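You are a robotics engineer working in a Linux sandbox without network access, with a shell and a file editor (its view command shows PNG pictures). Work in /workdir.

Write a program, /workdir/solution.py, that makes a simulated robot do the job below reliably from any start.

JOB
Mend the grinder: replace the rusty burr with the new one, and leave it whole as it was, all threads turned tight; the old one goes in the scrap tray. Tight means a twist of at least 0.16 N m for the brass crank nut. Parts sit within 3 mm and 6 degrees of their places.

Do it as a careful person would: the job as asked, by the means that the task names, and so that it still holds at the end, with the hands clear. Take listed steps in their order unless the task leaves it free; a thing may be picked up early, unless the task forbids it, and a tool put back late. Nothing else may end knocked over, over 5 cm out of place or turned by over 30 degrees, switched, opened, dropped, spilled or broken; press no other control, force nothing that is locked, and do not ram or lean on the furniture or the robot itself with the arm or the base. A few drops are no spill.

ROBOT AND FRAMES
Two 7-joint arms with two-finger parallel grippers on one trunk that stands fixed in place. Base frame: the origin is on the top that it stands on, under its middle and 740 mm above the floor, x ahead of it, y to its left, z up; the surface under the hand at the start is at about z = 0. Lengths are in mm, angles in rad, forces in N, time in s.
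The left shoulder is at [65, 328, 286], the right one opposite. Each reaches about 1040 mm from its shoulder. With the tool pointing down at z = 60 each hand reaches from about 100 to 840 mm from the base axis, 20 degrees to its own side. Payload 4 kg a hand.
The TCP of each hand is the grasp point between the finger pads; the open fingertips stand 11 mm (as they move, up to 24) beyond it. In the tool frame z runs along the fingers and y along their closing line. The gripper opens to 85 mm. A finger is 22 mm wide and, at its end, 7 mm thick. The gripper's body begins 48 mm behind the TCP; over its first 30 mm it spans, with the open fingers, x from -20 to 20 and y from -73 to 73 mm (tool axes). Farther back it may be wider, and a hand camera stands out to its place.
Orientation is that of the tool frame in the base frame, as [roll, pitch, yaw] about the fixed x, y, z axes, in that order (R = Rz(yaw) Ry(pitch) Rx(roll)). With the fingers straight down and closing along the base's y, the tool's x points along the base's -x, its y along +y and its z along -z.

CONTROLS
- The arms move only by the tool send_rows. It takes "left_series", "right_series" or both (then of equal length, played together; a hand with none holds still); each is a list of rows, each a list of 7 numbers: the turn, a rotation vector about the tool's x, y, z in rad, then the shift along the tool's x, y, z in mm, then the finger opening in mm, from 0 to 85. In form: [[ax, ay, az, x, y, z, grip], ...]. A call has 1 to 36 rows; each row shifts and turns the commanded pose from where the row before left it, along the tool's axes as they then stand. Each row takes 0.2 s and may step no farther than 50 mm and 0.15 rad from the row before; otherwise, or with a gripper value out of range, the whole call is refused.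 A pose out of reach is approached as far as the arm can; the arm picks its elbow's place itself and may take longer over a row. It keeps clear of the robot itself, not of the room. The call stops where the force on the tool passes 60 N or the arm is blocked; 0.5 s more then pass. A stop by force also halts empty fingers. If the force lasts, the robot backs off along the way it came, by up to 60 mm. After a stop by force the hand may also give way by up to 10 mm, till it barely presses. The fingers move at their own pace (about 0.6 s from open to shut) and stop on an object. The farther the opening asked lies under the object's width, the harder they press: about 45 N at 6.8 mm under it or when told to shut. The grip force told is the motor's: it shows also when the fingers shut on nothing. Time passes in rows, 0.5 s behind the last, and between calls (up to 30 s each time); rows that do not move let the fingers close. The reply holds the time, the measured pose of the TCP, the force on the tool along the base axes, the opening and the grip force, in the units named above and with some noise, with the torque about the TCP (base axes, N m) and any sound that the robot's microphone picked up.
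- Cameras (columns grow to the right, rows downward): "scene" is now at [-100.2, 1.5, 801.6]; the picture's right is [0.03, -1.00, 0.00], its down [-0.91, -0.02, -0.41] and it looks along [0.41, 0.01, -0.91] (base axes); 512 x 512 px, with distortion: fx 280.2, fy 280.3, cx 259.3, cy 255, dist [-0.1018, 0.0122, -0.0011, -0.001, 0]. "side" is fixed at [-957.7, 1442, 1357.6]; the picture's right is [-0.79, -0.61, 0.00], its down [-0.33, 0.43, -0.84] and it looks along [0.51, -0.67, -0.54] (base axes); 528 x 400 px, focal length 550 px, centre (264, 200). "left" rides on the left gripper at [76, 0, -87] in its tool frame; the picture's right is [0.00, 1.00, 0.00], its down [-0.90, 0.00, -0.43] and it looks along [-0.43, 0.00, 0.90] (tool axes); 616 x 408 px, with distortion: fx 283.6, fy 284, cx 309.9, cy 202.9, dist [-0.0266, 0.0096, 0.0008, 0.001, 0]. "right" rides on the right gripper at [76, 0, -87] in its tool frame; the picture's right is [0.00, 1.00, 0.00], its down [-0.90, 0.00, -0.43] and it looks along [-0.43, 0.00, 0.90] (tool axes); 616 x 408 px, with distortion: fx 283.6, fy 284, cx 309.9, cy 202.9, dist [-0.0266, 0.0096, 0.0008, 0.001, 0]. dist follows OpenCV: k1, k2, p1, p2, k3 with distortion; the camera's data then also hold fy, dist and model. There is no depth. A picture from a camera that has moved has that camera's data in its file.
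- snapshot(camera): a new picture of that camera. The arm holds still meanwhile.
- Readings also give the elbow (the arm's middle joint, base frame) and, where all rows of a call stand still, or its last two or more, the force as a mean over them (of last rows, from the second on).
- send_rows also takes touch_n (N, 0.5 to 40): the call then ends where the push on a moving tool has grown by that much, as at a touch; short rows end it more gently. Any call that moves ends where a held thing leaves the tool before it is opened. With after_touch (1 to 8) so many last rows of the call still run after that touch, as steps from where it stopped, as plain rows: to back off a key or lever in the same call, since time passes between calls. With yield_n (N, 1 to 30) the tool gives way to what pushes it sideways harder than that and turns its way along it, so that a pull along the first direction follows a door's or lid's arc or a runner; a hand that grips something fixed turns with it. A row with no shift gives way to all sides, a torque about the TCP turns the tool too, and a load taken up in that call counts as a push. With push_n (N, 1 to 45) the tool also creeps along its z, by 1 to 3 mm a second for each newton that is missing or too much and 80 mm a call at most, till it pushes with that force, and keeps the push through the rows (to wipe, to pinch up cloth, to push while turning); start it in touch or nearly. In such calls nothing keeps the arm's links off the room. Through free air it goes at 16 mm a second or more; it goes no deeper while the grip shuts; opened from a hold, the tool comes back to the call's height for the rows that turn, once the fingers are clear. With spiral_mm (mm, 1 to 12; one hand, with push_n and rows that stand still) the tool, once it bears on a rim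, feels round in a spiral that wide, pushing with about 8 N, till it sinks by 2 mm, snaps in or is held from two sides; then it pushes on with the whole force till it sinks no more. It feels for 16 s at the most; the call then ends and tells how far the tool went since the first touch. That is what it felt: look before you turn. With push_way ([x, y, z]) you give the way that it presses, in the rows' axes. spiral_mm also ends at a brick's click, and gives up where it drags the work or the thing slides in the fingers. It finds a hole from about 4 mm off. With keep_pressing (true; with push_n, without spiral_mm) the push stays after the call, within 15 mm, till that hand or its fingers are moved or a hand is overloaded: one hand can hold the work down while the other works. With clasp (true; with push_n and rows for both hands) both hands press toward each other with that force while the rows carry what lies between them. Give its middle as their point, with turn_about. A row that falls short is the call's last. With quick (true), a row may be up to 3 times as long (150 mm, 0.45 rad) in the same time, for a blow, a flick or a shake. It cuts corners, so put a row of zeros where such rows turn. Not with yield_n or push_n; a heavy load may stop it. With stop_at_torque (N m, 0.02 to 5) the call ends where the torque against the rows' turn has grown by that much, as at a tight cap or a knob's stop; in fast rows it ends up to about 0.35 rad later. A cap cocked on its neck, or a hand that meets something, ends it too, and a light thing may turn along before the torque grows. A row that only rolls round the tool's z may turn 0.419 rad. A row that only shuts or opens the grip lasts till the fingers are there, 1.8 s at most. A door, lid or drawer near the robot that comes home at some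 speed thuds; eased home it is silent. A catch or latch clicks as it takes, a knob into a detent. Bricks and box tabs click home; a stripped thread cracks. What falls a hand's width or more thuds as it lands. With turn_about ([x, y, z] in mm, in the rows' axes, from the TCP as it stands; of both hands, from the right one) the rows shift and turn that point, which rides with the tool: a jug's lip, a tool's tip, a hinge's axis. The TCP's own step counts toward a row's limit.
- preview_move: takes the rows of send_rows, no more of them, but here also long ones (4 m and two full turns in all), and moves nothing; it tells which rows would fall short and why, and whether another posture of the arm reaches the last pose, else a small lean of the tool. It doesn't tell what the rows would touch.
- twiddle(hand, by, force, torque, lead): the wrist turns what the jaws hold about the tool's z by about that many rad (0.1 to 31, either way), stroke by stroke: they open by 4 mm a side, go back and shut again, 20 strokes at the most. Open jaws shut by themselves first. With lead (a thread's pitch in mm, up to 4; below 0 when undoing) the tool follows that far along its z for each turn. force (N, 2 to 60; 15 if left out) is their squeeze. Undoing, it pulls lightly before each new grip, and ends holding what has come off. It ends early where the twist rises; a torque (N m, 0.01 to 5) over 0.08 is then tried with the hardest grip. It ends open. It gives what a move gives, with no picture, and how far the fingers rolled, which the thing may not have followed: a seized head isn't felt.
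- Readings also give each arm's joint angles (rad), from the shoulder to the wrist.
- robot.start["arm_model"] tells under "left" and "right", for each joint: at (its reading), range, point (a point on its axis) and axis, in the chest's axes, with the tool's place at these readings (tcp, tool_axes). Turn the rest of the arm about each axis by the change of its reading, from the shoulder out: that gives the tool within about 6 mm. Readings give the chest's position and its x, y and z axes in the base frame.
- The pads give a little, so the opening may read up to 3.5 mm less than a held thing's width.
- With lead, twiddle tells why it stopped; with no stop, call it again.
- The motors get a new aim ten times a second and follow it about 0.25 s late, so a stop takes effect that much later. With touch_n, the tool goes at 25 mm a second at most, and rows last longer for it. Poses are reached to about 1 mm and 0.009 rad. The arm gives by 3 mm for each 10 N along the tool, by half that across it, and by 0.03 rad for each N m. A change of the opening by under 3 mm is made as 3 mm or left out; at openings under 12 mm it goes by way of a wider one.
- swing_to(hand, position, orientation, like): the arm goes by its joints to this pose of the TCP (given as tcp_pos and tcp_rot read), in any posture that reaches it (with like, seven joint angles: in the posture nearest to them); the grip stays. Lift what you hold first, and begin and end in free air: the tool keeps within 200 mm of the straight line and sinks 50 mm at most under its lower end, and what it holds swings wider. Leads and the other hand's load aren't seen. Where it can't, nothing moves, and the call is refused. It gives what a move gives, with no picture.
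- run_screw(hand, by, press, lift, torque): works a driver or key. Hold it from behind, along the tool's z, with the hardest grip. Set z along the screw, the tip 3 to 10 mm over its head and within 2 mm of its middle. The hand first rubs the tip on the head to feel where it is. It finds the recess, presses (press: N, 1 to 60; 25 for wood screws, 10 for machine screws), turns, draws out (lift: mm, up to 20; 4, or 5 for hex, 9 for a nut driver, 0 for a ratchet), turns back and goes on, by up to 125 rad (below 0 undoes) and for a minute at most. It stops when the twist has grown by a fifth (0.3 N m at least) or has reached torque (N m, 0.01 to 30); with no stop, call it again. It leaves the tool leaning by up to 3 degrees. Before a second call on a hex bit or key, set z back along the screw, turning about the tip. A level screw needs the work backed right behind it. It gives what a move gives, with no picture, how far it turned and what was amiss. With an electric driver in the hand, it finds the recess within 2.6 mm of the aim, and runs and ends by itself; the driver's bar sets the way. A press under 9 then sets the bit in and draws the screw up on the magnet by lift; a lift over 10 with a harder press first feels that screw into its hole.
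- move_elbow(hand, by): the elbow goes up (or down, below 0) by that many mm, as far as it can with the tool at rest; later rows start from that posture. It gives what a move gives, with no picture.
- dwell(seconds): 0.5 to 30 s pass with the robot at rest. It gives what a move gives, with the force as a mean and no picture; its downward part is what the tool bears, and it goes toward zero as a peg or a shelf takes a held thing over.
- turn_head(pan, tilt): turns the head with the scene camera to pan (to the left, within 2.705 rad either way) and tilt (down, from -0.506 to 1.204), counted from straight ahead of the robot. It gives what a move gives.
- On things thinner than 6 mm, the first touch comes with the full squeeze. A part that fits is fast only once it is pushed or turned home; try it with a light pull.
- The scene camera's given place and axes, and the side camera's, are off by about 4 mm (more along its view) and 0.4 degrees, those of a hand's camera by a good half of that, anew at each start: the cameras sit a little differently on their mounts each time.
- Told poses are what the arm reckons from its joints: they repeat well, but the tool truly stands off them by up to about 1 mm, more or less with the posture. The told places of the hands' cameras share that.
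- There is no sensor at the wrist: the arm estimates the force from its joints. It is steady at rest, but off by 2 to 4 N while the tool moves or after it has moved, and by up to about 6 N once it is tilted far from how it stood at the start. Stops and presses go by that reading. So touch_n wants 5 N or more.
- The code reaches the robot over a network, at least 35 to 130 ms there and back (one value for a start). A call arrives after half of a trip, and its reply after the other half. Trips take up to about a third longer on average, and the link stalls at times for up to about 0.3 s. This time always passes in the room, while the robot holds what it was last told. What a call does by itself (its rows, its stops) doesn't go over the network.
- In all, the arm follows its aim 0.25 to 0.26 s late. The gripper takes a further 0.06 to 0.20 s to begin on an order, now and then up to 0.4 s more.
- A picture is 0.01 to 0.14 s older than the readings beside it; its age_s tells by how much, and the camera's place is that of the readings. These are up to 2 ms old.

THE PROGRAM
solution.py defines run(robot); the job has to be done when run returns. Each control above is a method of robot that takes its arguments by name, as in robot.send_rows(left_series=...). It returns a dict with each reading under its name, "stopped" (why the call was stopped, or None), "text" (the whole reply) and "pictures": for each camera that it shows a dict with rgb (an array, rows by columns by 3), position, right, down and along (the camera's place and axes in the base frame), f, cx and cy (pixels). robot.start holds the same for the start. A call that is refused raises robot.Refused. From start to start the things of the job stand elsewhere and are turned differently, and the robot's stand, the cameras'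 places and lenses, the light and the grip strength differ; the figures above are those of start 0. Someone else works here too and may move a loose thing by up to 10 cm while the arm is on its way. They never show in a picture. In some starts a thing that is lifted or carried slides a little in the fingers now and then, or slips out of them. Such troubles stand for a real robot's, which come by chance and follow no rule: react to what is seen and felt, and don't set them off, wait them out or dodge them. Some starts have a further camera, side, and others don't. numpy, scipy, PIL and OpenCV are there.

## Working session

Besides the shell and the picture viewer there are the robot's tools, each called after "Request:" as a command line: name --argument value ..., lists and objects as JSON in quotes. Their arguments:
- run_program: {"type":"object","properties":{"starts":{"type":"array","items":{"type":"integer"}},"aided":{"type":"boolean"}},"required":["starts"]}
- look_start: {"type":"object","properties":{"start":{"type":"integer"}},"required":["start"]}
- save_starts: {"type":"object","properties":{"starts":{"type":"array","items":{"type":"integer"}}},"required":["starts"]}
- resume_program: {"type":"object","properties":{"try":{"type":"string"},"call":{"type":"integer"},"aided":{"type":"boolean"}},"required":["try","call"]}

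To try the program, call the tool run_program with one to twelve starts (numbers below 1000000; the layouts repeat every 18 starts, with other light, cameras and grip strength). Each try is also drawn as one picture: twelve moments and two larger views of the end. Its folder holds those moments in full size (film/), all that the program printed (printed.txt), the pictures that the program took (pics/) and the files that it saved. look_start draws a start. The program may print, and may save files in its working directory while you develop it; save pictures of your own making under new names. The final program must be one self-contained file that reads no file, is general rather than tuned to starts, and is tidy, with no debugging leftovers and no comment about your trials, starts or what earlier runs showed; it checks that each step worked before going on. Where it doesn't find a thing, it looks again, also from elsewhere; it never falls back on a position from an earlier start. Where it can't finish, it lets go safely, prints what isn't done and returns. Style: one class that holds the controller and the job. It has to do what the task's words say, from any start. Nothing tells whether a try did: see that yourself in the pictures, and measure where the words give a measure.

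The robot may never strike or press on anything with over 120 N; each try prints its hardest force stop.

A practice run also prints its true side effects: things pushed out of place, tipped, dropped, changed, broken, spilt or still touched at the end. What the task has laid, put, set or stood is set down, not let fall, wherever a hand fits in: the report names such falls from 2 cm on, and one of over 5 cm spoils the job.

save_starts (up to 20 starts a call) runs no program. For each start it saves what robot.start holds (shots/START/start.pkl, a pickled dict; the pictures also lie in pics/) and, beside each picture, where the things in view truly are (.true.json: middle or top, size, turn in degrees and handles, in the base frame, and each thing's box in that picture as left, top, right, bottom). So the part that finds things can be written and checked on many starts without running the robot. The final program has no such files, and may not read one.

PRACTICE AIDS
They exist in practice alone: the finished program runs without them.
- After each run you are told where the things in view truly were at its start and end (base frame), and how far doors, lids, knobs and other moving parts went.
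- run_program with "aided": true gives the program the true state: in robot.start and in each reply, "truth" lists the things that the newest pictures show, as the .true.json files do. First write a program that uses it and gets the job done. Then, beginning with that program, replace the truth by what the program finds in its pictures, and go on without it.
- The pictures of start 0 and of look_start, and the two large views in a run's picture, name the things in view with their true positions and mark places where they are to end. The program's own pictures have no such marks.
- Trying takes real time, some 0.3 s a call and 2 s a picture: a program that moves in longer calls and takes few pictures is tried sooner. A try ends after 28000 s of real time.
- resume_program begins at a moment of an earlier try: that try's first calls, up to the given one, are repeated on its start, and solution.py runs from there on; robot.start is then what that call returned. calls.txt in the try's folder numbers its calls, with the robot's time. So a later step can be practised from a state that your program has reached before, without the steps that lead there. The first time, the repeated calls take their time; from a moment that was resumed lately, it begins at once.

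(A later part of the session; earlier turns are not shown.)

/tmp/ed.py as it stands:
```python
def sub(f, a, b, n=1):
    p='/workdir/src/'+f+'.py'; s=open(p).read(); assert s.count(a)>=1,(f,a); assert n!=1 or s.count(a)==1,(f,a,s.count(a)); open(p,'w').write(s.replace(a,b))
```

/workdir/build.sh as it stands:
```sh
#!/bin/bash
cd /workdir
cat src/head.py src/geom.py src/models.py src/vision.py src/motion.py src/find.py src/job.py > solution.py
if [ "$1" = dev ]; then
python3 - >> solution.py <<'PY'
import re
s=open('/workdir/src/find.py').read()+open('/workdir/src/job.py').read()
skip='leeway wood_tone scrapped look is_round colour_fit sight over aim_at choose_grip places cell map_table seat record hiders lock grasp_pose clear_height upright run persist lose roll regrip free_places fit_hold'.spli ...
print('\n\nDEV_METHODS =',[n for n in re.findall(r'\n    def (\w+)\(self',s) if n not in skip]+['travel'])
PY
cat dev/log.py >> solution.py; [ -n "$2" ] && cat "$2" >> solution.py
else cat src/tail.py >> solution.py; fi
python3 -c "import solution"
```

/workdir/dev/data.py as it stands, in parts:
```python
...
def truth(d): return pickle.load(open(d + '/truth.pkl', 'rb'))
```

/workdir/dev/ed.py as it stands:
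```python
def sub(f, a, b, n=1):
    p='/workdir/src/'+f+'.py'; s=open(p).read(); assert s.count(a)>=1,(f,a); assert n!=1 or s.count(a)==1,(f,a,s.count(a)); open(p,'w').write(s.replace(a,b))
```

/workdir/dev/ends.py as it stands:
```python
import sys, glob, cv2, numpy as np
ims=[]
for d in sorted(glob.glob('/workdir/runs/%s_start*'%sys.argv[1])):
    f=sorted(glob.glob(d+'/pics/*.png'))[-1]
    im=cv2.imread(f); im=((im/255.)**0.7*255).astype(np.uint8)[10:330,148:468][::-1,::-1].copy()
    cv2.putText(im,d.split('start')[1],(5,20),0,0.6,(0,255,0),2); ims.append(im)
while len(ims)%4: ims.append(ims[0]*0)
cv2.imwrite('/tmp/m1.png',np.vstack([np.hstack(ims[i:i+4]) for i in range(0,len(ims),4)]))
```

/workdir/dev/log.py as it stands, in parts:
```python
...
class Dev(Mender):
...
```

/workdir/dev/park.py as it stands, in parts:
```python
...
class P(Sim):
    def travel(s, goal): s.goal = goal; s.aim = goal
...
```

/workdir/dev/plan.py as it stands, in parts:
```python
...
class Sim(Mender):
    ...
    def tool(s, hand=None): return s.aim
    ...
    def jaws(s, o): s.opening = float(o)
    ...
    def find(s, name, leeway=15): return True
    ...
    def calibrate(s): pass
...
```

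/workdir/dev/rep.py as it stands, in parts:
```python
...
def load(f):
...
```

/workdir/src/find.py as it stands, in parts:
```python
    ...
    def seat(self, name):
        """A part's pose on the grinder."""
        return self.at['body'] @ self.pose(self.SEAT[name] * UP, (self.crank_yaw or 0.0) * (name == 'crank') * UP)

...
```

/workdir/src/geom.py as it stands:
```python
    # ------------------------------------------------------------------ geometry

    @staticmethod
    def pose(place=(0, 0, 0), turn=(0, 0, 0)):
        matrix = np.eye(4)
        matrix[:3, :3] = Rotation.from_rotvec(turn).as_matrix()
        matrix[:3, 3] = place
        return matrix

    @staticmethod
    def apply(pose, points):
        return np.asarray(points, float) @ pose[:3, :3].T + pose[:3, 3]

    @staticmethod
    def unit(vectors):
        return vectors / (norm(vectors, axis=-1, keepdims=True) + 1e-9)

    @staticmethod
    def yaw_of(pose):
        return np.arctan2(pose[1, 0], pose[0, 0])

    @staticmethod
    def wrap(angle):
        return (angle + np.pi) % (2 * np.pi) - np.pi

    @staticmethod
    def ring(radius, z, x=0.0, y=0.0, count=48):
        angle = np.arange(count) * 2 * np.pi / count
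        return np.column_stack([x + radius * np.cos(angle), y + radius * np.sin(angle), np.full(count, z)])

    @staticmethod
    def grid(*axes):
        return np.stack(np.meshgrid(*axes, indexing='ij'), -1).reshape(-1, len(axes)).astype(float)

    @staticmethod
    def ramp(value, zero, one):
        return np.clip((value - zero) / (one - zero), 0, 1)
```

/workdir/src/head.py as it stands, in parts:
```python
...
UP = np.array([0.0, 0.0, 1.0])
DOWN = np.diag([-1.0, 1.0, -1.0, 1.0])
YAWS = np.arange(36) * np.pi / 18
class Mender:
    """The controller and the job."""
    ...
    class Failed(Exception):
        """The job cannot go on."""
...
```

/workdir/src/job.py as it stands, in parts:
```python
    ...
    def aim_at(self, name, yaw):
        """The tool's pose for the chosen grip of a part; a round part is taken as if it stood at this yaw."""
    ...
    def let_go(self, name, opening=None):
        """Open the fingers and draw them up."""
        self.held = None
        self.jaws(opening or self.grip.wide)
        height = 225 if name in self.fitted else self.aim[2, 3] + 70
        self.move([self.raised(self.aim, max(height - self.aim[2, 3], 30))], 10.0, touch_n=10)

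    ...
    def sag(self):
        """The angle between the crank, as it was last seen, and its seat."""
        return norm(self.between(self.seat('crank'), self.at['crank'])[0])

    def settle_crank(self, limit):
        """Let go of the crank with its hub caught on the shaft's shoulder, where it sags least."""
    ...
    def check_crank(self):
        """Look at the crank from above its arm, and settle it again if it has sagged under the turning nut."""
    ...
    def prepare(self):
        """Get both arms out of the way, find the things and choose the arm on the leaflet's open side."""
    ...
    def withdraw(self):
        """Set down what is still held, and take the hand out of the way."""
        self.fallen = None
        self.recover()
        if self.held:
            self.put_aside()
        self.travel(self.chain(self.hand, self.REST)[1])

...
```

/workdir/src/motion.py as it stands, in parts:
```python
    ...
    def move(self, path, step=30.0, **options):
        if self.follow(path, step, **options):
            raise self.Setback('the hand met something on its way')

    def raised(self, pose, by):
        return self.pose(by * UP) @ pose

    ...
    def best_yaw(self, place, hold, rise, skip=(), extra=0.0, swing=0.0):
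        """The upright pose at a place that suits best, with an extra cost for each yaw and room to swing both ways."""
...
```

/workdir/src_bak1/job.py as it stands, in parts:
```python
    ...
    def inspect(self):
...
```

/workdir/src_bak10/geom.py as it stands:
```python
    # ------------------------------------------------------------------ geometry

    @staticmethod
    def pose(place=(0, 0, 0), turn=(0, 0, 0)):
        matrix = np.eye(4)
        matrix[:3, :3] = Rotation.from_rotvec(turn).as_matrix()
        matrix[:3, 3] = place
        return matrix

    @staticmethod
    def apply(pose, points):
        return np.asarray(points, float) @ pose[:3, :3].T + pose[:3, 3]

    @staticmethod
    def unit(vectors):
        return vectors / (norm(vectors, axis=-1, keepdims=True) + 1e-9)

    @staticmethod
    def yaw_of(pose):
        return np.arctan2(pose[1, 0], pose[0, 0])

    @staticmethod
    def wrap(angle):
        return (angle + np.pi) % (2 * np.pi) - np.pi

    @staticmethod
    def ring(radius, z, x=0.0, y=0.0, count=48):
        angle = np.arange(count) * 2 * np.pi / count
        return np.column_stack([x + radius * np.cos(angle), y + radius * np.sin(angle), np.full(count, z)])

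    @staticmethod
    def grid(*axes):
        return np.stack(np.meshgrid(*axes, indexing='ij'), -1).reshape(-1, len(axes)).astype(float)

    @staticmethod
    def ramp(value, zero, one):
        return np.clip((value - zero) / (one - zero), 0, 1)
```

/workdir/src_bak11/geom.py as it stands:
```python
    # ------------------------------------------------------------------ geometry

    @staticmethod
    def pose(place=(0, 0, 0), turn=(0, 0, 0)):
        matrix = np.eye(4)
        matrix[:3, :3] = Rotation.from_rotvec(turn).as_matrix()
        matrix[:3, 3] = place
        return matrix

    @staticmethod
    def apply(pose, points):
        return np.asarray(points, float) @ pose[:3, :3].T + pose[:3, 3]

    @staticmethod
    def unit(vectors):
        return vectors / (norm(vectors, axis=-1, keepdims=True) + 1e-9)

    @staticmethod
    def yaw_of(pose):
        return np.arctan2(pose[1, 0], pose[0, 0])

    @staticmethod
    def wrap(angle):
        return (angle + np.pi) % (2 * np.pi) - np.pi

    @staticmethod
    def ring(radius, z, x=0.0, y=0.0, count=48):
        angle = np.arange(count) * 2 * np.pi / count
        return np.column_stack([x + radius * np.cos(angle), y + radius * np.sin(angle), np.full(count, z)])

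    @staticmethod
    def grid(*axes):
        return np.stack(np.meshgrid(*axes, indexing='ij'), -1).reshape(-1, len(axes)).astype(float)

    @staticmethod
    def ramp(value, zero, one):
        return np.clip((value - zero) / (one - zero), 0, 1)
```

View /tmp/m1.png

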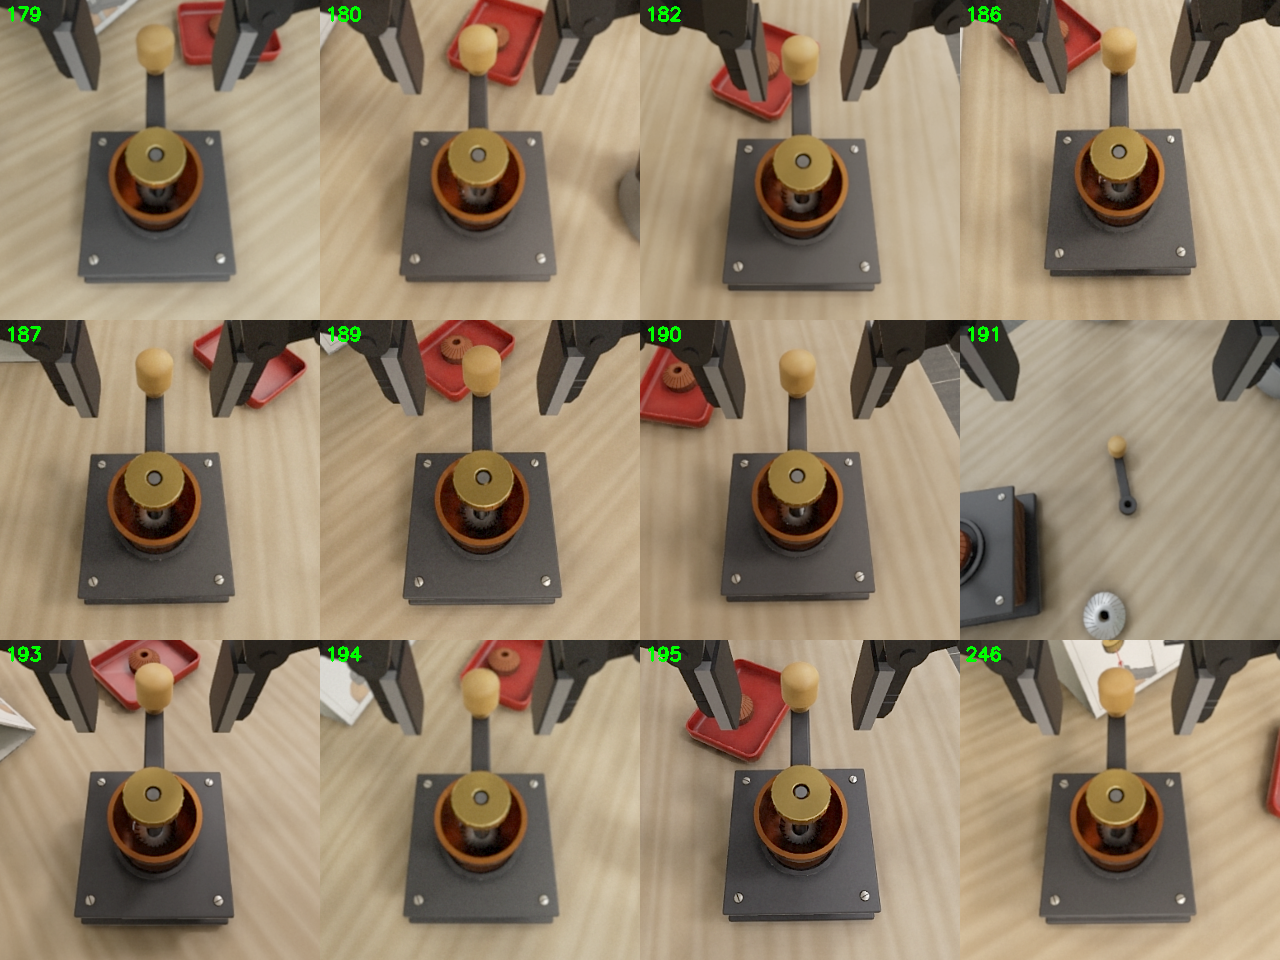

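```bash
cd /workdir && cat > solution.py <<'E'
def run(robot):
    def show(tag, r):
        for o in r.get('truth') or []:
            if 'crank' in o['name'] or 'body' in o['name']: print(tag, {k: v for k, v in o.items() if k not in ('box', 'size')})
    show('start', robot.start)
    show('snap', robot.snapshot(camera='right'))
    robot.dwell(seconds=10)
    show('later', robot.snapshot(camera='right'))
E
python3 -c "
import json
for o in json.load(open('shots/2/pics/000_scene.true.json')) if False else []: print(o)
"; ls shots/2 shots/2/pics | head; grep -h -o '{[^{}]*grinder crank[^{}]*}' shots/2/pics/*scene*.true.json | head -2; cat shots/2/pics/*scene*.true.json | tr -d ' \n' | cut -c1-1500
```

```text
shots/2:
pics
start.pkl

shots/2/pics:
000_left.json
000_left.png
000_left.true.json
000_right.json
000_right.png
{"name": "grinder crank", "centre": [600.0, -195.0, 162.0], "size": [96.0, 24.0, 40.0], "yaw": 0.0, "tilt": 4, "foot_top_z": [139.0, 185.0], "box": [244, 276, 257, 303]}
{"time_s":0.0,"things":[{"name":"spicegrinderbody","centre":[561.0,-195.0,86.0],"size":[136.0,136.0,172.0],"yaw":0.0,"tilt":0,"foot_top_z":[0.0,172.0],"box":[230,294,280,351]},{"name":"newburr","centre":[605.0,6.0,11.0],"size":[44.0,44.0,22.0],"yaw":63.0,"tilt":0,"foot_top_z":[0.0,22.0],"box":[187,326,200,339]},{"name":"copperhopper","centre":[561.0,-195.0,105.0],"size":[58.0,58.0,66.0],"yaw":0.0,"tilt":0,"foot_top_z":[72.0,138.0],"box":[244,297,263,322]},{"name":"grindercrank","centre":[600.0,-195.0,162.0],"size":[96.0,24.0,40.0],"yaw":0.0,"tilt":4,"foot_top_z":[139.0,185.0],"box":[244,276,257,303]},{"name":"brasscranknut","centre":[561.0,-195.0,166.0],"size":[30.0,30.0,15.0],"yaw":0.0,"tilt":0,"foot_top_z":[158.0,173.0],"box":[249,291,258,300]},{"name":"rustyburr","centre":[561.0,-195.0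,86.0],"size":[44.0,44.0,22.0],"yaw":0.0,"tilt":0,"foot_top_z":[75.0,97.0]},{"name":"scraptray","top":[750.0,-151.0,4.0],"size":[116.0,86.0],"yaw":-27.0}]}
```

Request:
resume_program --try "064_start182" --call 411 --aided true

```text
start 182: the program ran to its end; ended at 689 s after 3 calls; force stops 0; side effects: none; picture: runs/065_start182/film.png
truly, at the start (base frame, mm): spice grinder body middle [561.0, -195.0, 86.0], turned 0.0 degrees; new burr middle [605.0, 6.0, 11.0], turned 63.0 degrees; copper hopper middle [561.0, -195.0, 105.0], turned 0.0 degrees; grinder crank middle [600.0, -195.0, 162.0], turned 0.0 degrees; brass crank nut middle [561.0, -195.0, 166.0], turned 0.0 degrees; rusty burr middle [561.0, -195.0, 86.0], turned 0.0 degrees; scrap tray top [750.0, -151.0, 4.0], turned -27.0 degrees
truly, at the end (base frame, mm): spice grinder body middle [561.0, -195.0, 86.0], turned 0.0 degrees; new burr middle [561.0, -195.0, 86.0], turned 82.0 degrees; copper hopper middle [562.0, -194.0, 105.0], turned 1.0 degrees; grinder crank middle [600.0, -194.0, 161.0], turned 1.0 degrees; brass crank nut middle [561.0, -195.0, 166.0], turned 95.0 degrees; rusty burr middle [755.0, -145.0, 15.0], turned 90.0 degrees; scrap tray top [750.0, -151.0, 4.0], turned -27.0 degrees; scrap tray middle [750.0, -151.0, 11.0], turned -27.0 degrees
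start {'name': 'spice grinder body', 'centre': [561.0, -195.0, 86.0], 'yaw': 0.0, 'tilt': 0, 'foot_top_z': [0.0, 172.0]}
start {'name': 'grinder crank', 'centre': [600.0, -194.0, 161.0], 'yaw': 1.0, 'tilt': 6, 'foot_top_z': [137.0, 186.0]}
start {'name': 'brass crank nut', 'centre': [561.0, -195.0, 166.0], 'yaw': 95.0, 'tilt': 0, 'foot_top_z': [158.0, 173.0]}
snap {'name': 'spice grinder body', 'centre': [561.0, -195.0, 86.0], 'yaw': 0.0, 'tilt': 0, 'foot_top_z': [0.0, 172.0]}
snap {'name': 'grinder crank', 'centre': [600.0, -194.0, 161.0], 'yaw': 1.0, 'tilt': 6, 'foot_top_z': [137.0, 186.0]}
snap {'name': 'brass crank nut', 'centre': [561.0, -195.0, 166.0], 'yaw': 95.0, 'tilt': 0, 'foot_top_z': [158.0, 173.0]}
later {'name': 'spice grinder body', 'centre': [561.0, -195.0, 86.0], 'yaw': 0.0, 'tilt': 0, 'foot_top_z': [0.0, 172.0]}
later {'name': 'grinder crank', 'centre': [600.0, -194.0, 161.0], 'yaw': 1.0, 'tilt': 6, 'foot_top_z': [137.0, 186.0]}
later {'name': 'brass crank nut', 'centre': [561.0, -195.0, 166.0], 'yaw': 95.0, 'tilt': 0, 'foot_top_z': [158.0, 173.0]}
```

```bash
cd /workdir && cat > dev/x_sag.py <<'E'


def run(robot):
    robot.start['arm_model'] = pickle.load(open('/workdir/shots/2/start.pkl', 'rb'))['arm_model']
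    m = Dev(robot); m.hand = 'right'; m.aim = m.tool(); m.move([m.raised(m.aim, 60)]); m.hand = None
    m.prepare(); m.at.pop('new burr', None); m.calibrate(); m.grip = m.GRIPS['crank']; m.jaws(60)
    def series():
        for yaw, x in ((0, 25.5), (90, 60), (90, 100), (135, 40), (180, 20), (180, 50), (225, 40), (270, 60), (270, 100)):
            try:
                m.travel(m.seat('crank') @ m.pose((x, 0, 85), np.radians(yaw) * UP) @ DOWN)
                m.find('crank'); t = m.truth['grinder crank']
                print(yaw, x, 'sag %.2f' % np.degrees(m.sag()), 'tilt %.2f' % np.degrees(np.arccos(m.at['crank'][2, 2])), 'true', t['tilt'], t['yaw'], 'pic', m.n)
            except m.Setback as e: print(yaw, x, e)
    series()
    m.settle_crank(0.06)
    series()
E
./build.sh dev dev/x_sag.py; tail -5 solution.py
```

```text
                print(yaw, x, 'sag %.2f' % np.degrees(m.sag()), 'tilt %.2f' % np.degrees(np.arccos(m.at['crank'][2, 2])), 'true', t['tilt'], t['yaw'], 'pic', m.n)
            except m.Setback as e: print(yaw, x, e)
    series()
    m.settle_crank(0.06)
    series()
```

Request:
resume_program --try "064_start182" --call 411 --aided true

```text
start 182: the program ran to its end; ended at 805 s after 109 calls; force stops 0; side effects: none; picture: runs/066_start182/film.png
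truly, at the start (base frame, mm): spice grinder body middle [561.0, -195.0, 86.0], turned 0.0 degrees; new burr middle [605.0, 6.0, 11.0], turned 63.0 degrees; copper hopper middle [561.0, -195.0, 105.0], turned 0.0 degrees; grinder crank middle [600.0, -195.0, 162.0], turned 0.0 degrees; brass crank nut middle [561.0, -195.0, 166.0], turned 0.0 degrees; rusty burr middle [561.0, -195.0, 86.0], turned 0.0 degrees; scrap tray top [750.0, -151.0, 4.0], turned -27.0 degrees
truly, at the end (base frame, mm): spice grinder body middle [561.0, -195.0, 86.0], turned 0.0 degrees; new burr middle [561.0, -195.0, 86.0], turned 82.0 degrees; copper hopper middle [562.0, -194.0, 105.0], turned 1.0 degrees; grinder crank middle [600.0, -195.0, 162.0], turned 0.0 degrees; brass crank nut middle [561.0, -195.0, 166.0], turned 95.0 degrees; rusty burr middle [755.0, -145.0, 15.0], turned 90.0 degrees; scrap tray top [750.0, -151.0, 4.0], turned -27.0 degrees; scrap tray middle [750.0, -151.0, 11.0], turned -27.0 degrees
0 25.5 sag 3.75 tilt 3.68 true 6 1.0 pic 7
90 60 sag 5.58 tilt 5.52 true 6 1.0 pic 8
90 100 sag 5.37 tilt 5.30 true 6 1.0 pic 9
135 40 sag 5.25 tilt 5.18 true 6 1.0 pic 10
180 20 sag 4.38 tilt 4.36 true 6 1.0 pic 11
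180 50 sag 4.07 tilt 4.04 true 6 1.0 pic 12
225 40 sag 4.81 tilt 4.81 true 6 1.0 pic 13
270 60 sag 5.59 tilt 5.58 true 6 1.0 pic 14
270 100 sag 4.71 tilt 4.71 true 6 1.0 pic 15
0 25.5 sag 3.32 tilt 3.31 true 4 0.0 pic 18
90 60 sag 4.39 tilt 4.36 true 4 0.0 pic 19
90 100 sag 4.09 tilt 4.02 true 4 0.0 pic 20
135 40 sag 4.25 tilt 4.24 true 4 0.0 pic 21
180 20 sag 3.05 tilt 3.04 true 4 0.0 pic 22
180 50 sag 3.26 tilt 3.25 true 4 0.0 pic 23
225 40 sag 3.54 tilt 3.52 true 4 0.0 pic 24
270 60 sag 4.40 tilt 4.37 true 4 0.0 pic 25
270 100 sag 4.19 tilt 4.11 true 4 0.0 pic 26
```

```bash
cd /workdir && python3 - <<'E'
import sys; sys.path.insert(0,'dev')
from ed import sub
sub('job', '''        """The angle between the crank, as it was last seen, and its seat."""
        return norm''', '''        """Look at the crank. Returns its angle to its seat, which under the nut shows well only from the side."""
        if 'nut' in self.fitted:
            seat = self.seat('crank')
            along = np.cos(YAWS - self.yaw_of(seat)) ** 2
            self.jaws(85)
            self.travel(self.best_yaw(self.apply(seat, np.array([60, 0, 85])), DOWN, 0, extra=100 * along) @ DOWN)
        self.find('crank')
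        return norm''')
sub('job', '''        """Let go of the crank with its hub caught on the shaft's shoulder, where it sags least."""''',
 '''        """Let go of the crank with its hub caught on the shaft's shoulder. Returns whether it sags less than limit."""''')
sub('job', '''            self.let_go('crank')
            self.find('crank')
            if self.sag() < limit:
                return
''', '''            self.let_go('crank')
            if self.sag() < limit:
                return True
        return False
''')
sub('job', '''        """Look at the crank from above its arm, and settle it again if it has sagged under the turning nut."""
        self.grip = self.GRIPS['crank']
        self.travel(self.raised(self.aim_at('crank', 0.0), 58))
        self.find('crank')
        if self.sag() > 0.072:
            self.settle_crank(0.072)
        if self.sag() > 0.1:
            raise self.Failed('the crank does not stay level')
''', '''        """Settle the crank again if, after the nut was turned on it, it sags more than it did at first."""
        limit = self.first_sag + 0.011
        if self.sag() > limit and not self.settle_crank(limit):
            raise self.Failed('the crank sags more than it did')
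''')
sub('job', '''    def remove(self, name):''', '''    def inspect(self):
        self.calibrate()
        self.first_sag = self.sag()

    def remove(self, name):''')
sub('job', "('finding the grinder', self.calibrate)", "('finding the grinder', self.inspect)")
sub('head', "self.crank_yaw = None", "self.crank_yaw = self.first_sag = None")
E
cat > dev/x_sag.py <<'E'


def run(robot):
    robot.start['arm_model'] = pickle.load(open('/workdir/shots/2/start.pkl', 'rb'))['arm_model']
    m = Dev(robot); m.hand = 'right'; m.aim = m.tool(); m.move([m.raised(m.aim, 60)]); m.hand = None
    def sag():
        a = Mender.sag(m); print('sag %.2f' % np.degrees(a), 'true', m.truth['grinder crank']['tilt'], 'pic', m.n); return a
    m.sag = sag
    m.prepare(); m.at.pop('new burr', None); m.inspect()
    m.first_sag = np.radians(4.38)
    m.check_crank(); m.withdraw()
E
grep -n "def apply" -A4 src/geom.py; ./build.sh dev dev/x_sag.py; awk 'length>120' src/*.py | wc -l
```

```text
11:    def apply(pose, points):
12-        return np.asarray(points, float) @ pose[:3, :3].T + pose[:3, 3]
13-
14-    @staticmethod
15-    def unit(vectors):
0
```

Request:
resume_program --try "064_start182" --call 411 --aided true

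```text
start 182: the program ran to its end; ended at 754 s after 60 calls; force stops 0; side effects: none; picture: runs/067_start182/film.png
truly, at the start (base frame, mm): spice grinder body middle [561.0, -195.0, 86.0], turned 0.0 degrees; new burr middle [605.0, 6.0, 11.0], turned 63.0 degrees; copper hopper middle [561.0, -195.0, 105.0], turned 0.0 degrees; grinder crank middle [600.0, -195.0, 162.0], turned 0.0 degrees; brass crank nut middle [561.0, -195.0, 166.0], turned 0.0 degrees; rusty burr middle [561.0, -195.0, 86.0], turned 0.0 degrees; scrap tray top [750.0, -151.0, 4.0], turned -27.0 degrees
truly, at the end (base frame, mm): spice grinder body middle [562.0, -195.0, 86.0], turned 0.0 degrees; new burr middle [561.0, -195.0, 86.0], turned 82.0 degrees; copper hopper middle [562.0, -194.0, 105.0], turned 1.0 degrees; grinder crank middle [600.0, -195.0, 162.0], turned 1.0 degrees; brass crank nut middle [562.0, -195.0, 166.0], turned 95.0 degrees; rusty burr middle [755.0, -145.0, 15.0], turned 90.0 degrees; scrap tray top [750.0, -151.0, 4.0], turned -27.0 degrees
sag 5.49 true 6 pic 7
sag 5.41 true 6 pic 8
sag 4.61 true 4 pic 10
```

```bash
cd /workdir && sed -i 's/self.apply(seat, np.array(\[60, 0, 85\]))/self.apply(seat, (60, 0, 85))/' src/job.py && ./build.sh && awk 'length>120' solution.py | wc -l && python3 -m py_compile solution.py && cp solution.py dev/final_v6.py && cp -r src src_bak12; tail -5 solution.py
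```

```text
0
            print(f'The hand stays where it is: {failure}.')


def run(robot):
    Mender(robot).run()
```

Request:
run_program --starts '[138,178,181,183,184,185,188,198,200,204,205,209]'

```text
start 138: the program ran to its end; ended at 896 s after 509 calls; force stops 0; side effects: none; picture: runs/068_start138/film.png
truly, at the start (base frame, mm): spice grinder body middle [562.0, -33.0, 86.0], turned 58.0 degrees; new burr middle [413.0, 86.0, 11.0], turned 80.0 degrees; copper hopper middle [562.0, -33.0, 105.0], turned 58.0 degrees; grinder crank middle [582.0, 0.0, 162.0], turned 58.0 degrees; brass crank nut middle [562.0, -33.0, 166.0], turned 58.0 degrees; rusty burr middle [562.0, -33.0, 86.0], turned 58.0 degrees; scrap tray top [803.0, -92.0, 4.0], turned 35.0 degrees
truly, at the end (base frame, mm): spice grinder body middle [562.0, -33.0, 86.0], turned 58.0 degrees; new burr middle [562.0, -33.0, 86.0], turned -179.0 degrees; copper hopper middle [563.0, -33.0, 105.0], turned -65.0 degrees; grinder crank middle [582.0, 0.0, 162.0], turned 57.0 degrees; brass crank nut middle [562.0, -33.0, 166.0], turned 135.0 degrees; rusty burr middle [806.0, -95.0, 15.0], turned -52.0 degrees; scrap tray top [803.0, -92.0, 4.0], turned 35.0 degrees
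Setback: the hopper has slipped out of the fingers.
Setback: the hopper has slipped out of the fingers.
Setback: the hopper has slipped out of the fingers.
The grinder is mended.

start 178: the program ran to its end; ended at 667 s after 393 calls; force stops 0; side effects: none; picture: runs/068_start178/film.png
truly, at the start (base frame, mm): spice grinder body middle [460.0, -60.0, 86.0], turned 33.0 degrees; new burr middle [277.0, -129.0, 11.0], turned -171.0 degrees; copper hopper middle [460.0, -60.0, 105.0], turned 33.0 degrees; grinder crank middle [492.0, -40.0, 162.0], turned 33.0 degrees; brass crank nut middle [460.0, -60.0, 166.0], turned 33.0 degrees; rusty burr middle [460.0, -60.0, 86.0], turned 33.0 degrees; scrap tray top [808.0, -179.0, 4.0], turned 3.0 degrees
truly, at the end (base frame, mm): spice grinder body middle [460.0, -60.0, 86.0], turned 33.0 degrees; new burr middle [460.0, -61.0, 86.0], turned -128.0 degrees; copper hopper middle [459.0, -61.0, 105.0], turned 33.0 degrees; grinder crank middle [492.0, -40.0, 162.0], turned 33.0 degrees; brass crank nut middle [460.0, -60.0, 166.0], turned 104.0 degrees; rusty burr middle [810.0, -173.0, 15.0], turned 111.0 degrees; scrap tray top [808.0, -179.0, 4.0], turned 3.0 degrees
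The grinder is mended.

start 181: the program ran to its end; ended at 665 s after 405 calls; force stops 0; side effects: none; picture: runs/068_start181/film.png
truly, at the start (base frame, mm): spice grinder body middle [476.0, -102.0, 86.0], turned 13.0 degrees; new burr middle [267.0, 9.0, 11.0], turned -152.0 degrees; copper hopper middle [476.0, -102.0, 105.0], turned 13.0 degrees; grinder crank middle [513.0, -94.0, 162.0], turned 13.0 degrees; brass crank nut middle [476.0, -102.0, 166.0], turned 13.0 degrees; rusty burr middle [476.0, -102.0, 86.0], turned 13.0 degrees; scrap tray top [734.0, -197.0, 4.0], turned -17.0 degrees
truly, at the end (base frame, mm): spice grinder body middle [476.0, -102.0, 86.0], turned 13.0 degrees; new burr middle [477.0, -102.0, 86.0], turned -42.0 degrees; copper hopper middle [476.0, -102.0, 105.0], turned 14.0 degrees; grinder crank middle [513.0, -94.0, 162.0], turned 13.0 degrees; brass crank nut middle [476.0, -102.0, 166.0], turned 134.0 degrees; rusty burr middle [736.0, -191.0, 15.0], turned -8.0 degrees; scrap tray top [734.0, -197.0, 4.0], turned -17.0 degrees
The grinder is mended.

start 183: the program ran to its end; ended at 886 s after 541 calls; force stops 0; side effects: none; picture: runs/068_start183/film.png
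truly, at the start (base frame, mm): spice grinder body middle [422.0, -109.0, 86.0], turned -13.0 degrees; new burr middle [212.0, -30.0, 11.0], turned 146.0 degrees; copper hopper middle [422.0, -109.0, 105.0], turned -13.0 degrees; grinder crank middle [459.0, -117.0, 162.0], turned -13.0 degrees; brass crank nut middle [422.0, -109.0, 166.0], turned -13.0 degrees; rusty burr middle [422.0, -109.0, 86.0], turned -13.0 degrees; scrap tray top [604.0, -63.0, 4.0], turned 24.0 degrees; scrap tray middle [604.0, -63.0, 11.0], turned 24.0 degrees
truly, at the end (base frame, mm): spice grinder body middle [422.0, -109.0, 86.0], turned -13.0 degrees; new burr middle [422.0, -109.0, 86.0], turned -83.0 degrees; copper hopper middle [422.0, -109.0, 105.0], turned -15.0 degrees; grinder crank middle [459.0, -117.0, 162.0], turned -13.0 degrees; brass crank nut middle [422.0, -109.0, 166.0], turned 108.0 degrees; rusty burr middle [602.0, -56.0, 15.0], turned 6.0 degrees; scrap tray top [604.0, -63.0, 4.0], turned 24.0 degrees
Setback: the nut has slipped out of the fingers.
Setback: the nut has slipped out of the fingers.
Setback: the crank has slipped out of the fingers.
The grinder is mended.

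start 184: the program ran to its end; ended at 639 s after 402 calls; force stops 0; side effects: none; picture: runs/068_start184/film.png
truly, at the start (base frame, mm): spice grinder body middle [537.0, -209.0, 86.0], turned -3.0 degrees; new burr middle [491.0, -90.0, 11.0], turned -62.0 degrees; copper hopper middle [537.0, -209.0, 105.0], turned -3.0 degrees; grinder crank middle [575.0, -211.0, 162.0], turned -3.0 degrees; brass crank nut middle [537.0, -209.0, 166.0], turned -3.0 degrees; rusty burr middle [537.0, -209.0, 86.0], turned -3.0 degrees; scrap tray top [825.0, -56.0, 4.0], turned 8.0 degrees; spice grinder leaflet middle [730.0, 181.0, 133.0], turned 6.0 degrees
truly, at the end (base frame, mm): spice grinder body middle [537.0, -209.0, 86.0], turned -3.0 degrees; new burr middle [537.0, -209.0, 86.0], turned -12.0 degrees; copper hopper middle [537.0, -209.0, 105.0], turned 6.0 degrees; grinder crank middle [575.0, -211.0, 162.0], turned -3.0 degrees; brass crank nut middle [537.0, -209.0, 166.0], turned 85.0 degrees; rusty burr middle [827.0, -51.0, 15.0], turned 98.0 degrees; scrap tray top [825.0, -56.0, 4.0], turned 8.0 degrees
The grinder is mended.

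start 185: the program ran to its end; ended at 671 s after 396 calls; force stops 0; side effects: none; picture: runs/068_start185/film.png
truly, at the start (base frame, mm): spice grinder body middle [628.0, -125.0, 86.0], turned 13.0 degrees; new burr middle [695.0, 25.0, 11.0], turned 155.0 degrees; copper hopper middle [628.0, -125.0, 105.0], turned 13.0 degrees; grinder crank middle [665.0, -116.0, 162.0], turned 13.0 degrees; brass crank nut middle [628.0, -125.0, 166.0], turned 13.0 degrees; scrap tray top [807.0, -101.0, 4.0], turned 11.0 degrees
truly, at the end (base frame, mm): spice grinder body middle [628.0, -125.0, 86.0], turned 13.0 degrees; new burr middle [629.0, -125.0, 86.0], turned 165.0 degrees; copper hopper middle [629.0, -125.0, 105.0], turned 12.0 degrees; grinder crank middle [665.0, -116.0, 162.0], turned 13.0 degrees; brass crank nut middle [628.0, -125.0, 166.0], turned 96.0 degrees; rusty burr middle [809.0, -94.0, 15.0], turned 16.0 degrees; scrap tray top [807.0, -101.0, 4.0], turned 11.0 degrees
The grinder is mended.

start 188: the program ran to its end; ended at 938 s after 578 calls; force stops 0; side effects: none; picture: runs/068_start188/film.png
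truly, at the start (base frame, mm): spice grinder body middle [376.0, -169.0, 86.0], turned -13.0 degrees; new burr middle [493.0, -26.0, 11.0], turned 106.0 degrees; copper hopper middle [376.0, -169.0, 105.0], turned -13.0 degrees; grinder crank middle [413.0, -178.0, 162.0], turned -13.0 degrees; brass crank nut middle [376.0, -169.0, 166.0], turned -13.0 degrees; rusty burr middle [376.0, -169.0, 86.0], turned -13.0 degrees; scrap tray top [660.0, -64.0, 4.0], turned -35.0 degrees
truly, at the end (base frame, mm): spice grinder body middle [375.0, -169.0, 86.0], turned -13.0 degrees; new burr middle [375.0, -170.0, 86.0], turned 125.0 degrees; copper hopper middle [375.0, -170.0, 105.0], turned -15.0 degrees; grinder crank middle [413.0, -178.0, 162.0], turned -13.0 degrees; brass crank nut middle [375.0, -169.0, 166.0], turned 52.0 degrees; rusty burr middle [662.0, -58.0, 15.0], turned 97.0 degrees; scrap tray top [660.0, -64.0, 4.0], turned -35.0 degrees
Setback: the nut has slipped out of the fingers.
Setback: the nut has slipped out of the fingers.
Setback: the crank has slipped out of the fingers.
Setback: the hopper has slipped out of the fingers.
Setback: the crank has slipped out of the fingers.
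The grinder is mended.

start 198: the program ran to its end; ended at 889 s after 490 calls; force stops 0; side effects: none; picture: runs/068_start198/film.png
truly, at the start (base frame, mm): spice grinder body middle [184.0, 84.0, 86.0], turned -66.0 degrees; new burr middle [249.0, 228.0, 11.0], turned -115.0 degrees; copper hopper middle [184.0, 84.0, 105.0], turned -66.0 degrees; grinder crank middle [199.0, 49.0, 162.0], turned -66.0 degrees; brass crank nut middle [184.0, 84.0, 166.0], turned -66.0 degrees; rusty burr middle [184.0, 84.0, 86.0], turned -66.0 degrees; scrap tray top [251.0, -134.0, 4.0], turned -89.0 degrees; spice grinder leaflet middle [588.0, -114.0, 133.0], turned -78.0 degrees; scrap tray middle [251.0, -134.0, 11.0], turned -89.0 degrees
truly, at the end (base frame, mm): spice grinder body middle [184.0, 84.0, 86.0], turned -66.0 degrees; new burr middle [184.0, 84.0, 86.0], turned -122.0 degrees; copper hopper middle [184.0, 84.0, 105.0], turned 44.0 degrees; grinder crank middle [200.0, 49.0, 162.0], turned -66.0 degrees; brass crank nut middle [184.0, 84.0, 166.0], turned 15.0 degrees; rusty burr middle [260.0, -134.0, 15.0], turned 79.0 degrees; scrap tray top [251.0, -134.0, 4.0], turned -89.0 degrees
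Setback: the new burr has slipped out of the fingers.
Setback: the hopper has slipped out of the fingers.
The grinder is mended.

start 200: the program ran to its end; ended at 694 s after 405 calls; force stops 0; side effects: none; picture: runs/068_start200/film.png
truly, at the start (base frame, mm): spice grinder body middle [562.0, -195.0, 86.0], turned 0.0 degrees; new burr middle [605.0, 6.0, 11.0], turned 63.0 degrees; copper hopper middle [562.0, -195.0, 105.0], turned 0.0 degrees; grinder crank middle [600.0, -194.0, 162.0], turned 0.0 degrees; brass crank nut middle [562.0, -195.0, 166.0], turned 0.0 degrees; scrap tray top [750.0, -150.0, 4.0], turned -27.0 degrees
truly, at the end (base frame, mm): spice grinder body middle [562.0, -195.0, 86.0], turned 0.0 degrees; new burr middle [561.0, -195.0, 86.0], turned 53.0 degrees; copper hopper middle [563.0, -195.0, 105.0], turned 1.0 degrees; grinder crank middle [600.0, -195.0, 162.0], turned -1.0 degrees; brass crank nut middle [562.0, -195.0, 166.0], turned 88.0 degrees; rusty burr middle [754.0, -146.0, 15.0], turned 101.0 degrees; scrap tray top [750.0, -150.0, 4.0], turned -27.0 degrees
The grinder is mended.

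start 204: the program ran to its end; ended at 669 s after 400 calls; force stops 0; side effects: none; picture: runs/068_start204/film.png
truly, at the start (base frame, mm): spice grinder body middle [389.0, -122.0, 86.0], turned -11.0 degrees; new burr middle [231.0, 6.0, 11.0], turned -150.0 degrees; copper hopper middle [389.0, -122.0, 105.0], turned -11.0 degrees; grinder crank middle [426.0, -130.0, 162.0], turned -11.0 degrees; brass crank nut middle [389.0, -122.0, 166.0], turned -11.0 degrees; rusty burr middle [389.0, -122.0, 86.0], turned -11.0 degrees; scrap tray top [638.0, -75.0, 4.0], turned 31.0 degrees; spice grinder leaflet middle [611.0, 148.0, 133.0], turned -1.0 degrees
truly, at the end (base frame, mm): spice grinder body middle [389.0, -122.0, 86.0], turned -11.0 degrees; new burr middle [389.0, -123.0, 86.0], turned 20.0 degrees; copper hopper middle [389.0, -122.0, 105.0], turned -15.0 degrees; grinder crank middle [426.0, -130.0, 162.0], turned -12.0 degrees; brass crank nut middle [389.0, -122.0, 166.0], turned 74.0 degrees; rusty burr middle [638.0, -80.0, 15.0], turned -32.0 degrees; scrap tray top [638.0, -75.0, 4.0], turned 31.0 degrees
The grinder is mended.

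start 205: the program ran to its end; ended at 663 s after 393 calls; force stops 0; side effects: none; picture: runs/068_start205/film.png
truly, at the start (base frame, mm): spice grinder body middle [449.0, -68.0, 86.0], turned 1.0 degrees; new burr middle [608.0, 46.0, 11.0], turned 41.0 degrees; copper hopper middle [449.0, -68.0, 105.0], turned 1.0 degrees; grinder crank middle [487.0, -67.0, 162.0], turned 1.0 degrees; brass crank nut middle [449.0, -68.0, 166.0], turned 1.0 degrees; rusty burr middle [449.0, -68.0, 86.0], turned 1.0 degrees; scrap tray top [677.0, -192.0, 4.0], turned 39.0 degrees
truly, at the end (base frame, mm): spice grinder body middle [449.0, -68.0, 86.0], turned 1.0 degrees; new burr middle [449.0, -68.0, 86.0], turned -78.0 degrees; copper hopper middle [449.0, -68.0, 105.0], turned 1.0 degrees; grinder crank middle [487.0, -67.0, 162.0], turned 1.0 degrees; brass crank nut middle [449.0, -68.0, 166.0], turned 74.0 degrees; rusty burr middle [681.0, -194.0, 15.0], turned -30.0 degrees; scrap tray top [677.0, -192.0, 4.0], turned 39.0 degrees
The grinder is mended.

start 209: the program ran to its end; ended at 700 s after 426 calls; force stops 0; side effects: none; picture: runs/068_start209/film.png
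truly, at the start (base frame, mm): spice grinder body middle [482.0, -149.0, 86.0], turned -41.0 degrees; new burr middle [432.0, -1.0, 11.0], turned 177.0 degrees; copper hopper middle [482.0, -149.0, 105.0], turned -41.0 degrees; grinder crank middle [511.0, -174.0, 162.0], turned -41.0 degrees; brass crank nut middle [482.0, -149.0, 166.0], turned -41.0 degrees; rusty burr middle [482.0, -149.0, 86.0], turned -41.0 degrees; scrap tray top [703.0, -23.0, 4.0], turned 34.0 degrees; spice grinder leaflet middle [638.0, 204.0, 133.0], turned 9.0 degrees; scrap tray middle [703.0, -23.0, 11.0], turned 34.0 degrees
truly, at the end (base frame, mm): spice grinder body middle [483.0, -148.0, 86.0], turned -41.0 degrees; new burr middle [483.0, -148.0, 86.0], turned 115.0 degrees; copper hopper middle [483.0, -148.0, 105.0], turned -41.0 degrees; grinder crank middle [511.0, -174.0, 162.0], turned -41.0 degrees; brass crank nut middle [483.0, -148.0, 166.0], turned 105.0 degrees; rusty burr middle [709.0, -23.0, 15.0], turned -166.0 degrees; scrap tray top [703.0, -23.0, 4.0], turned 34.0 degrees
Setback: the fingers did not close on the old burr.
The grinder is mended.
```

```bash
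cd /workdir && cmp solution.py dev/final_v6.py && python3 dev/ends.py 068
```

```text
(no output)
```

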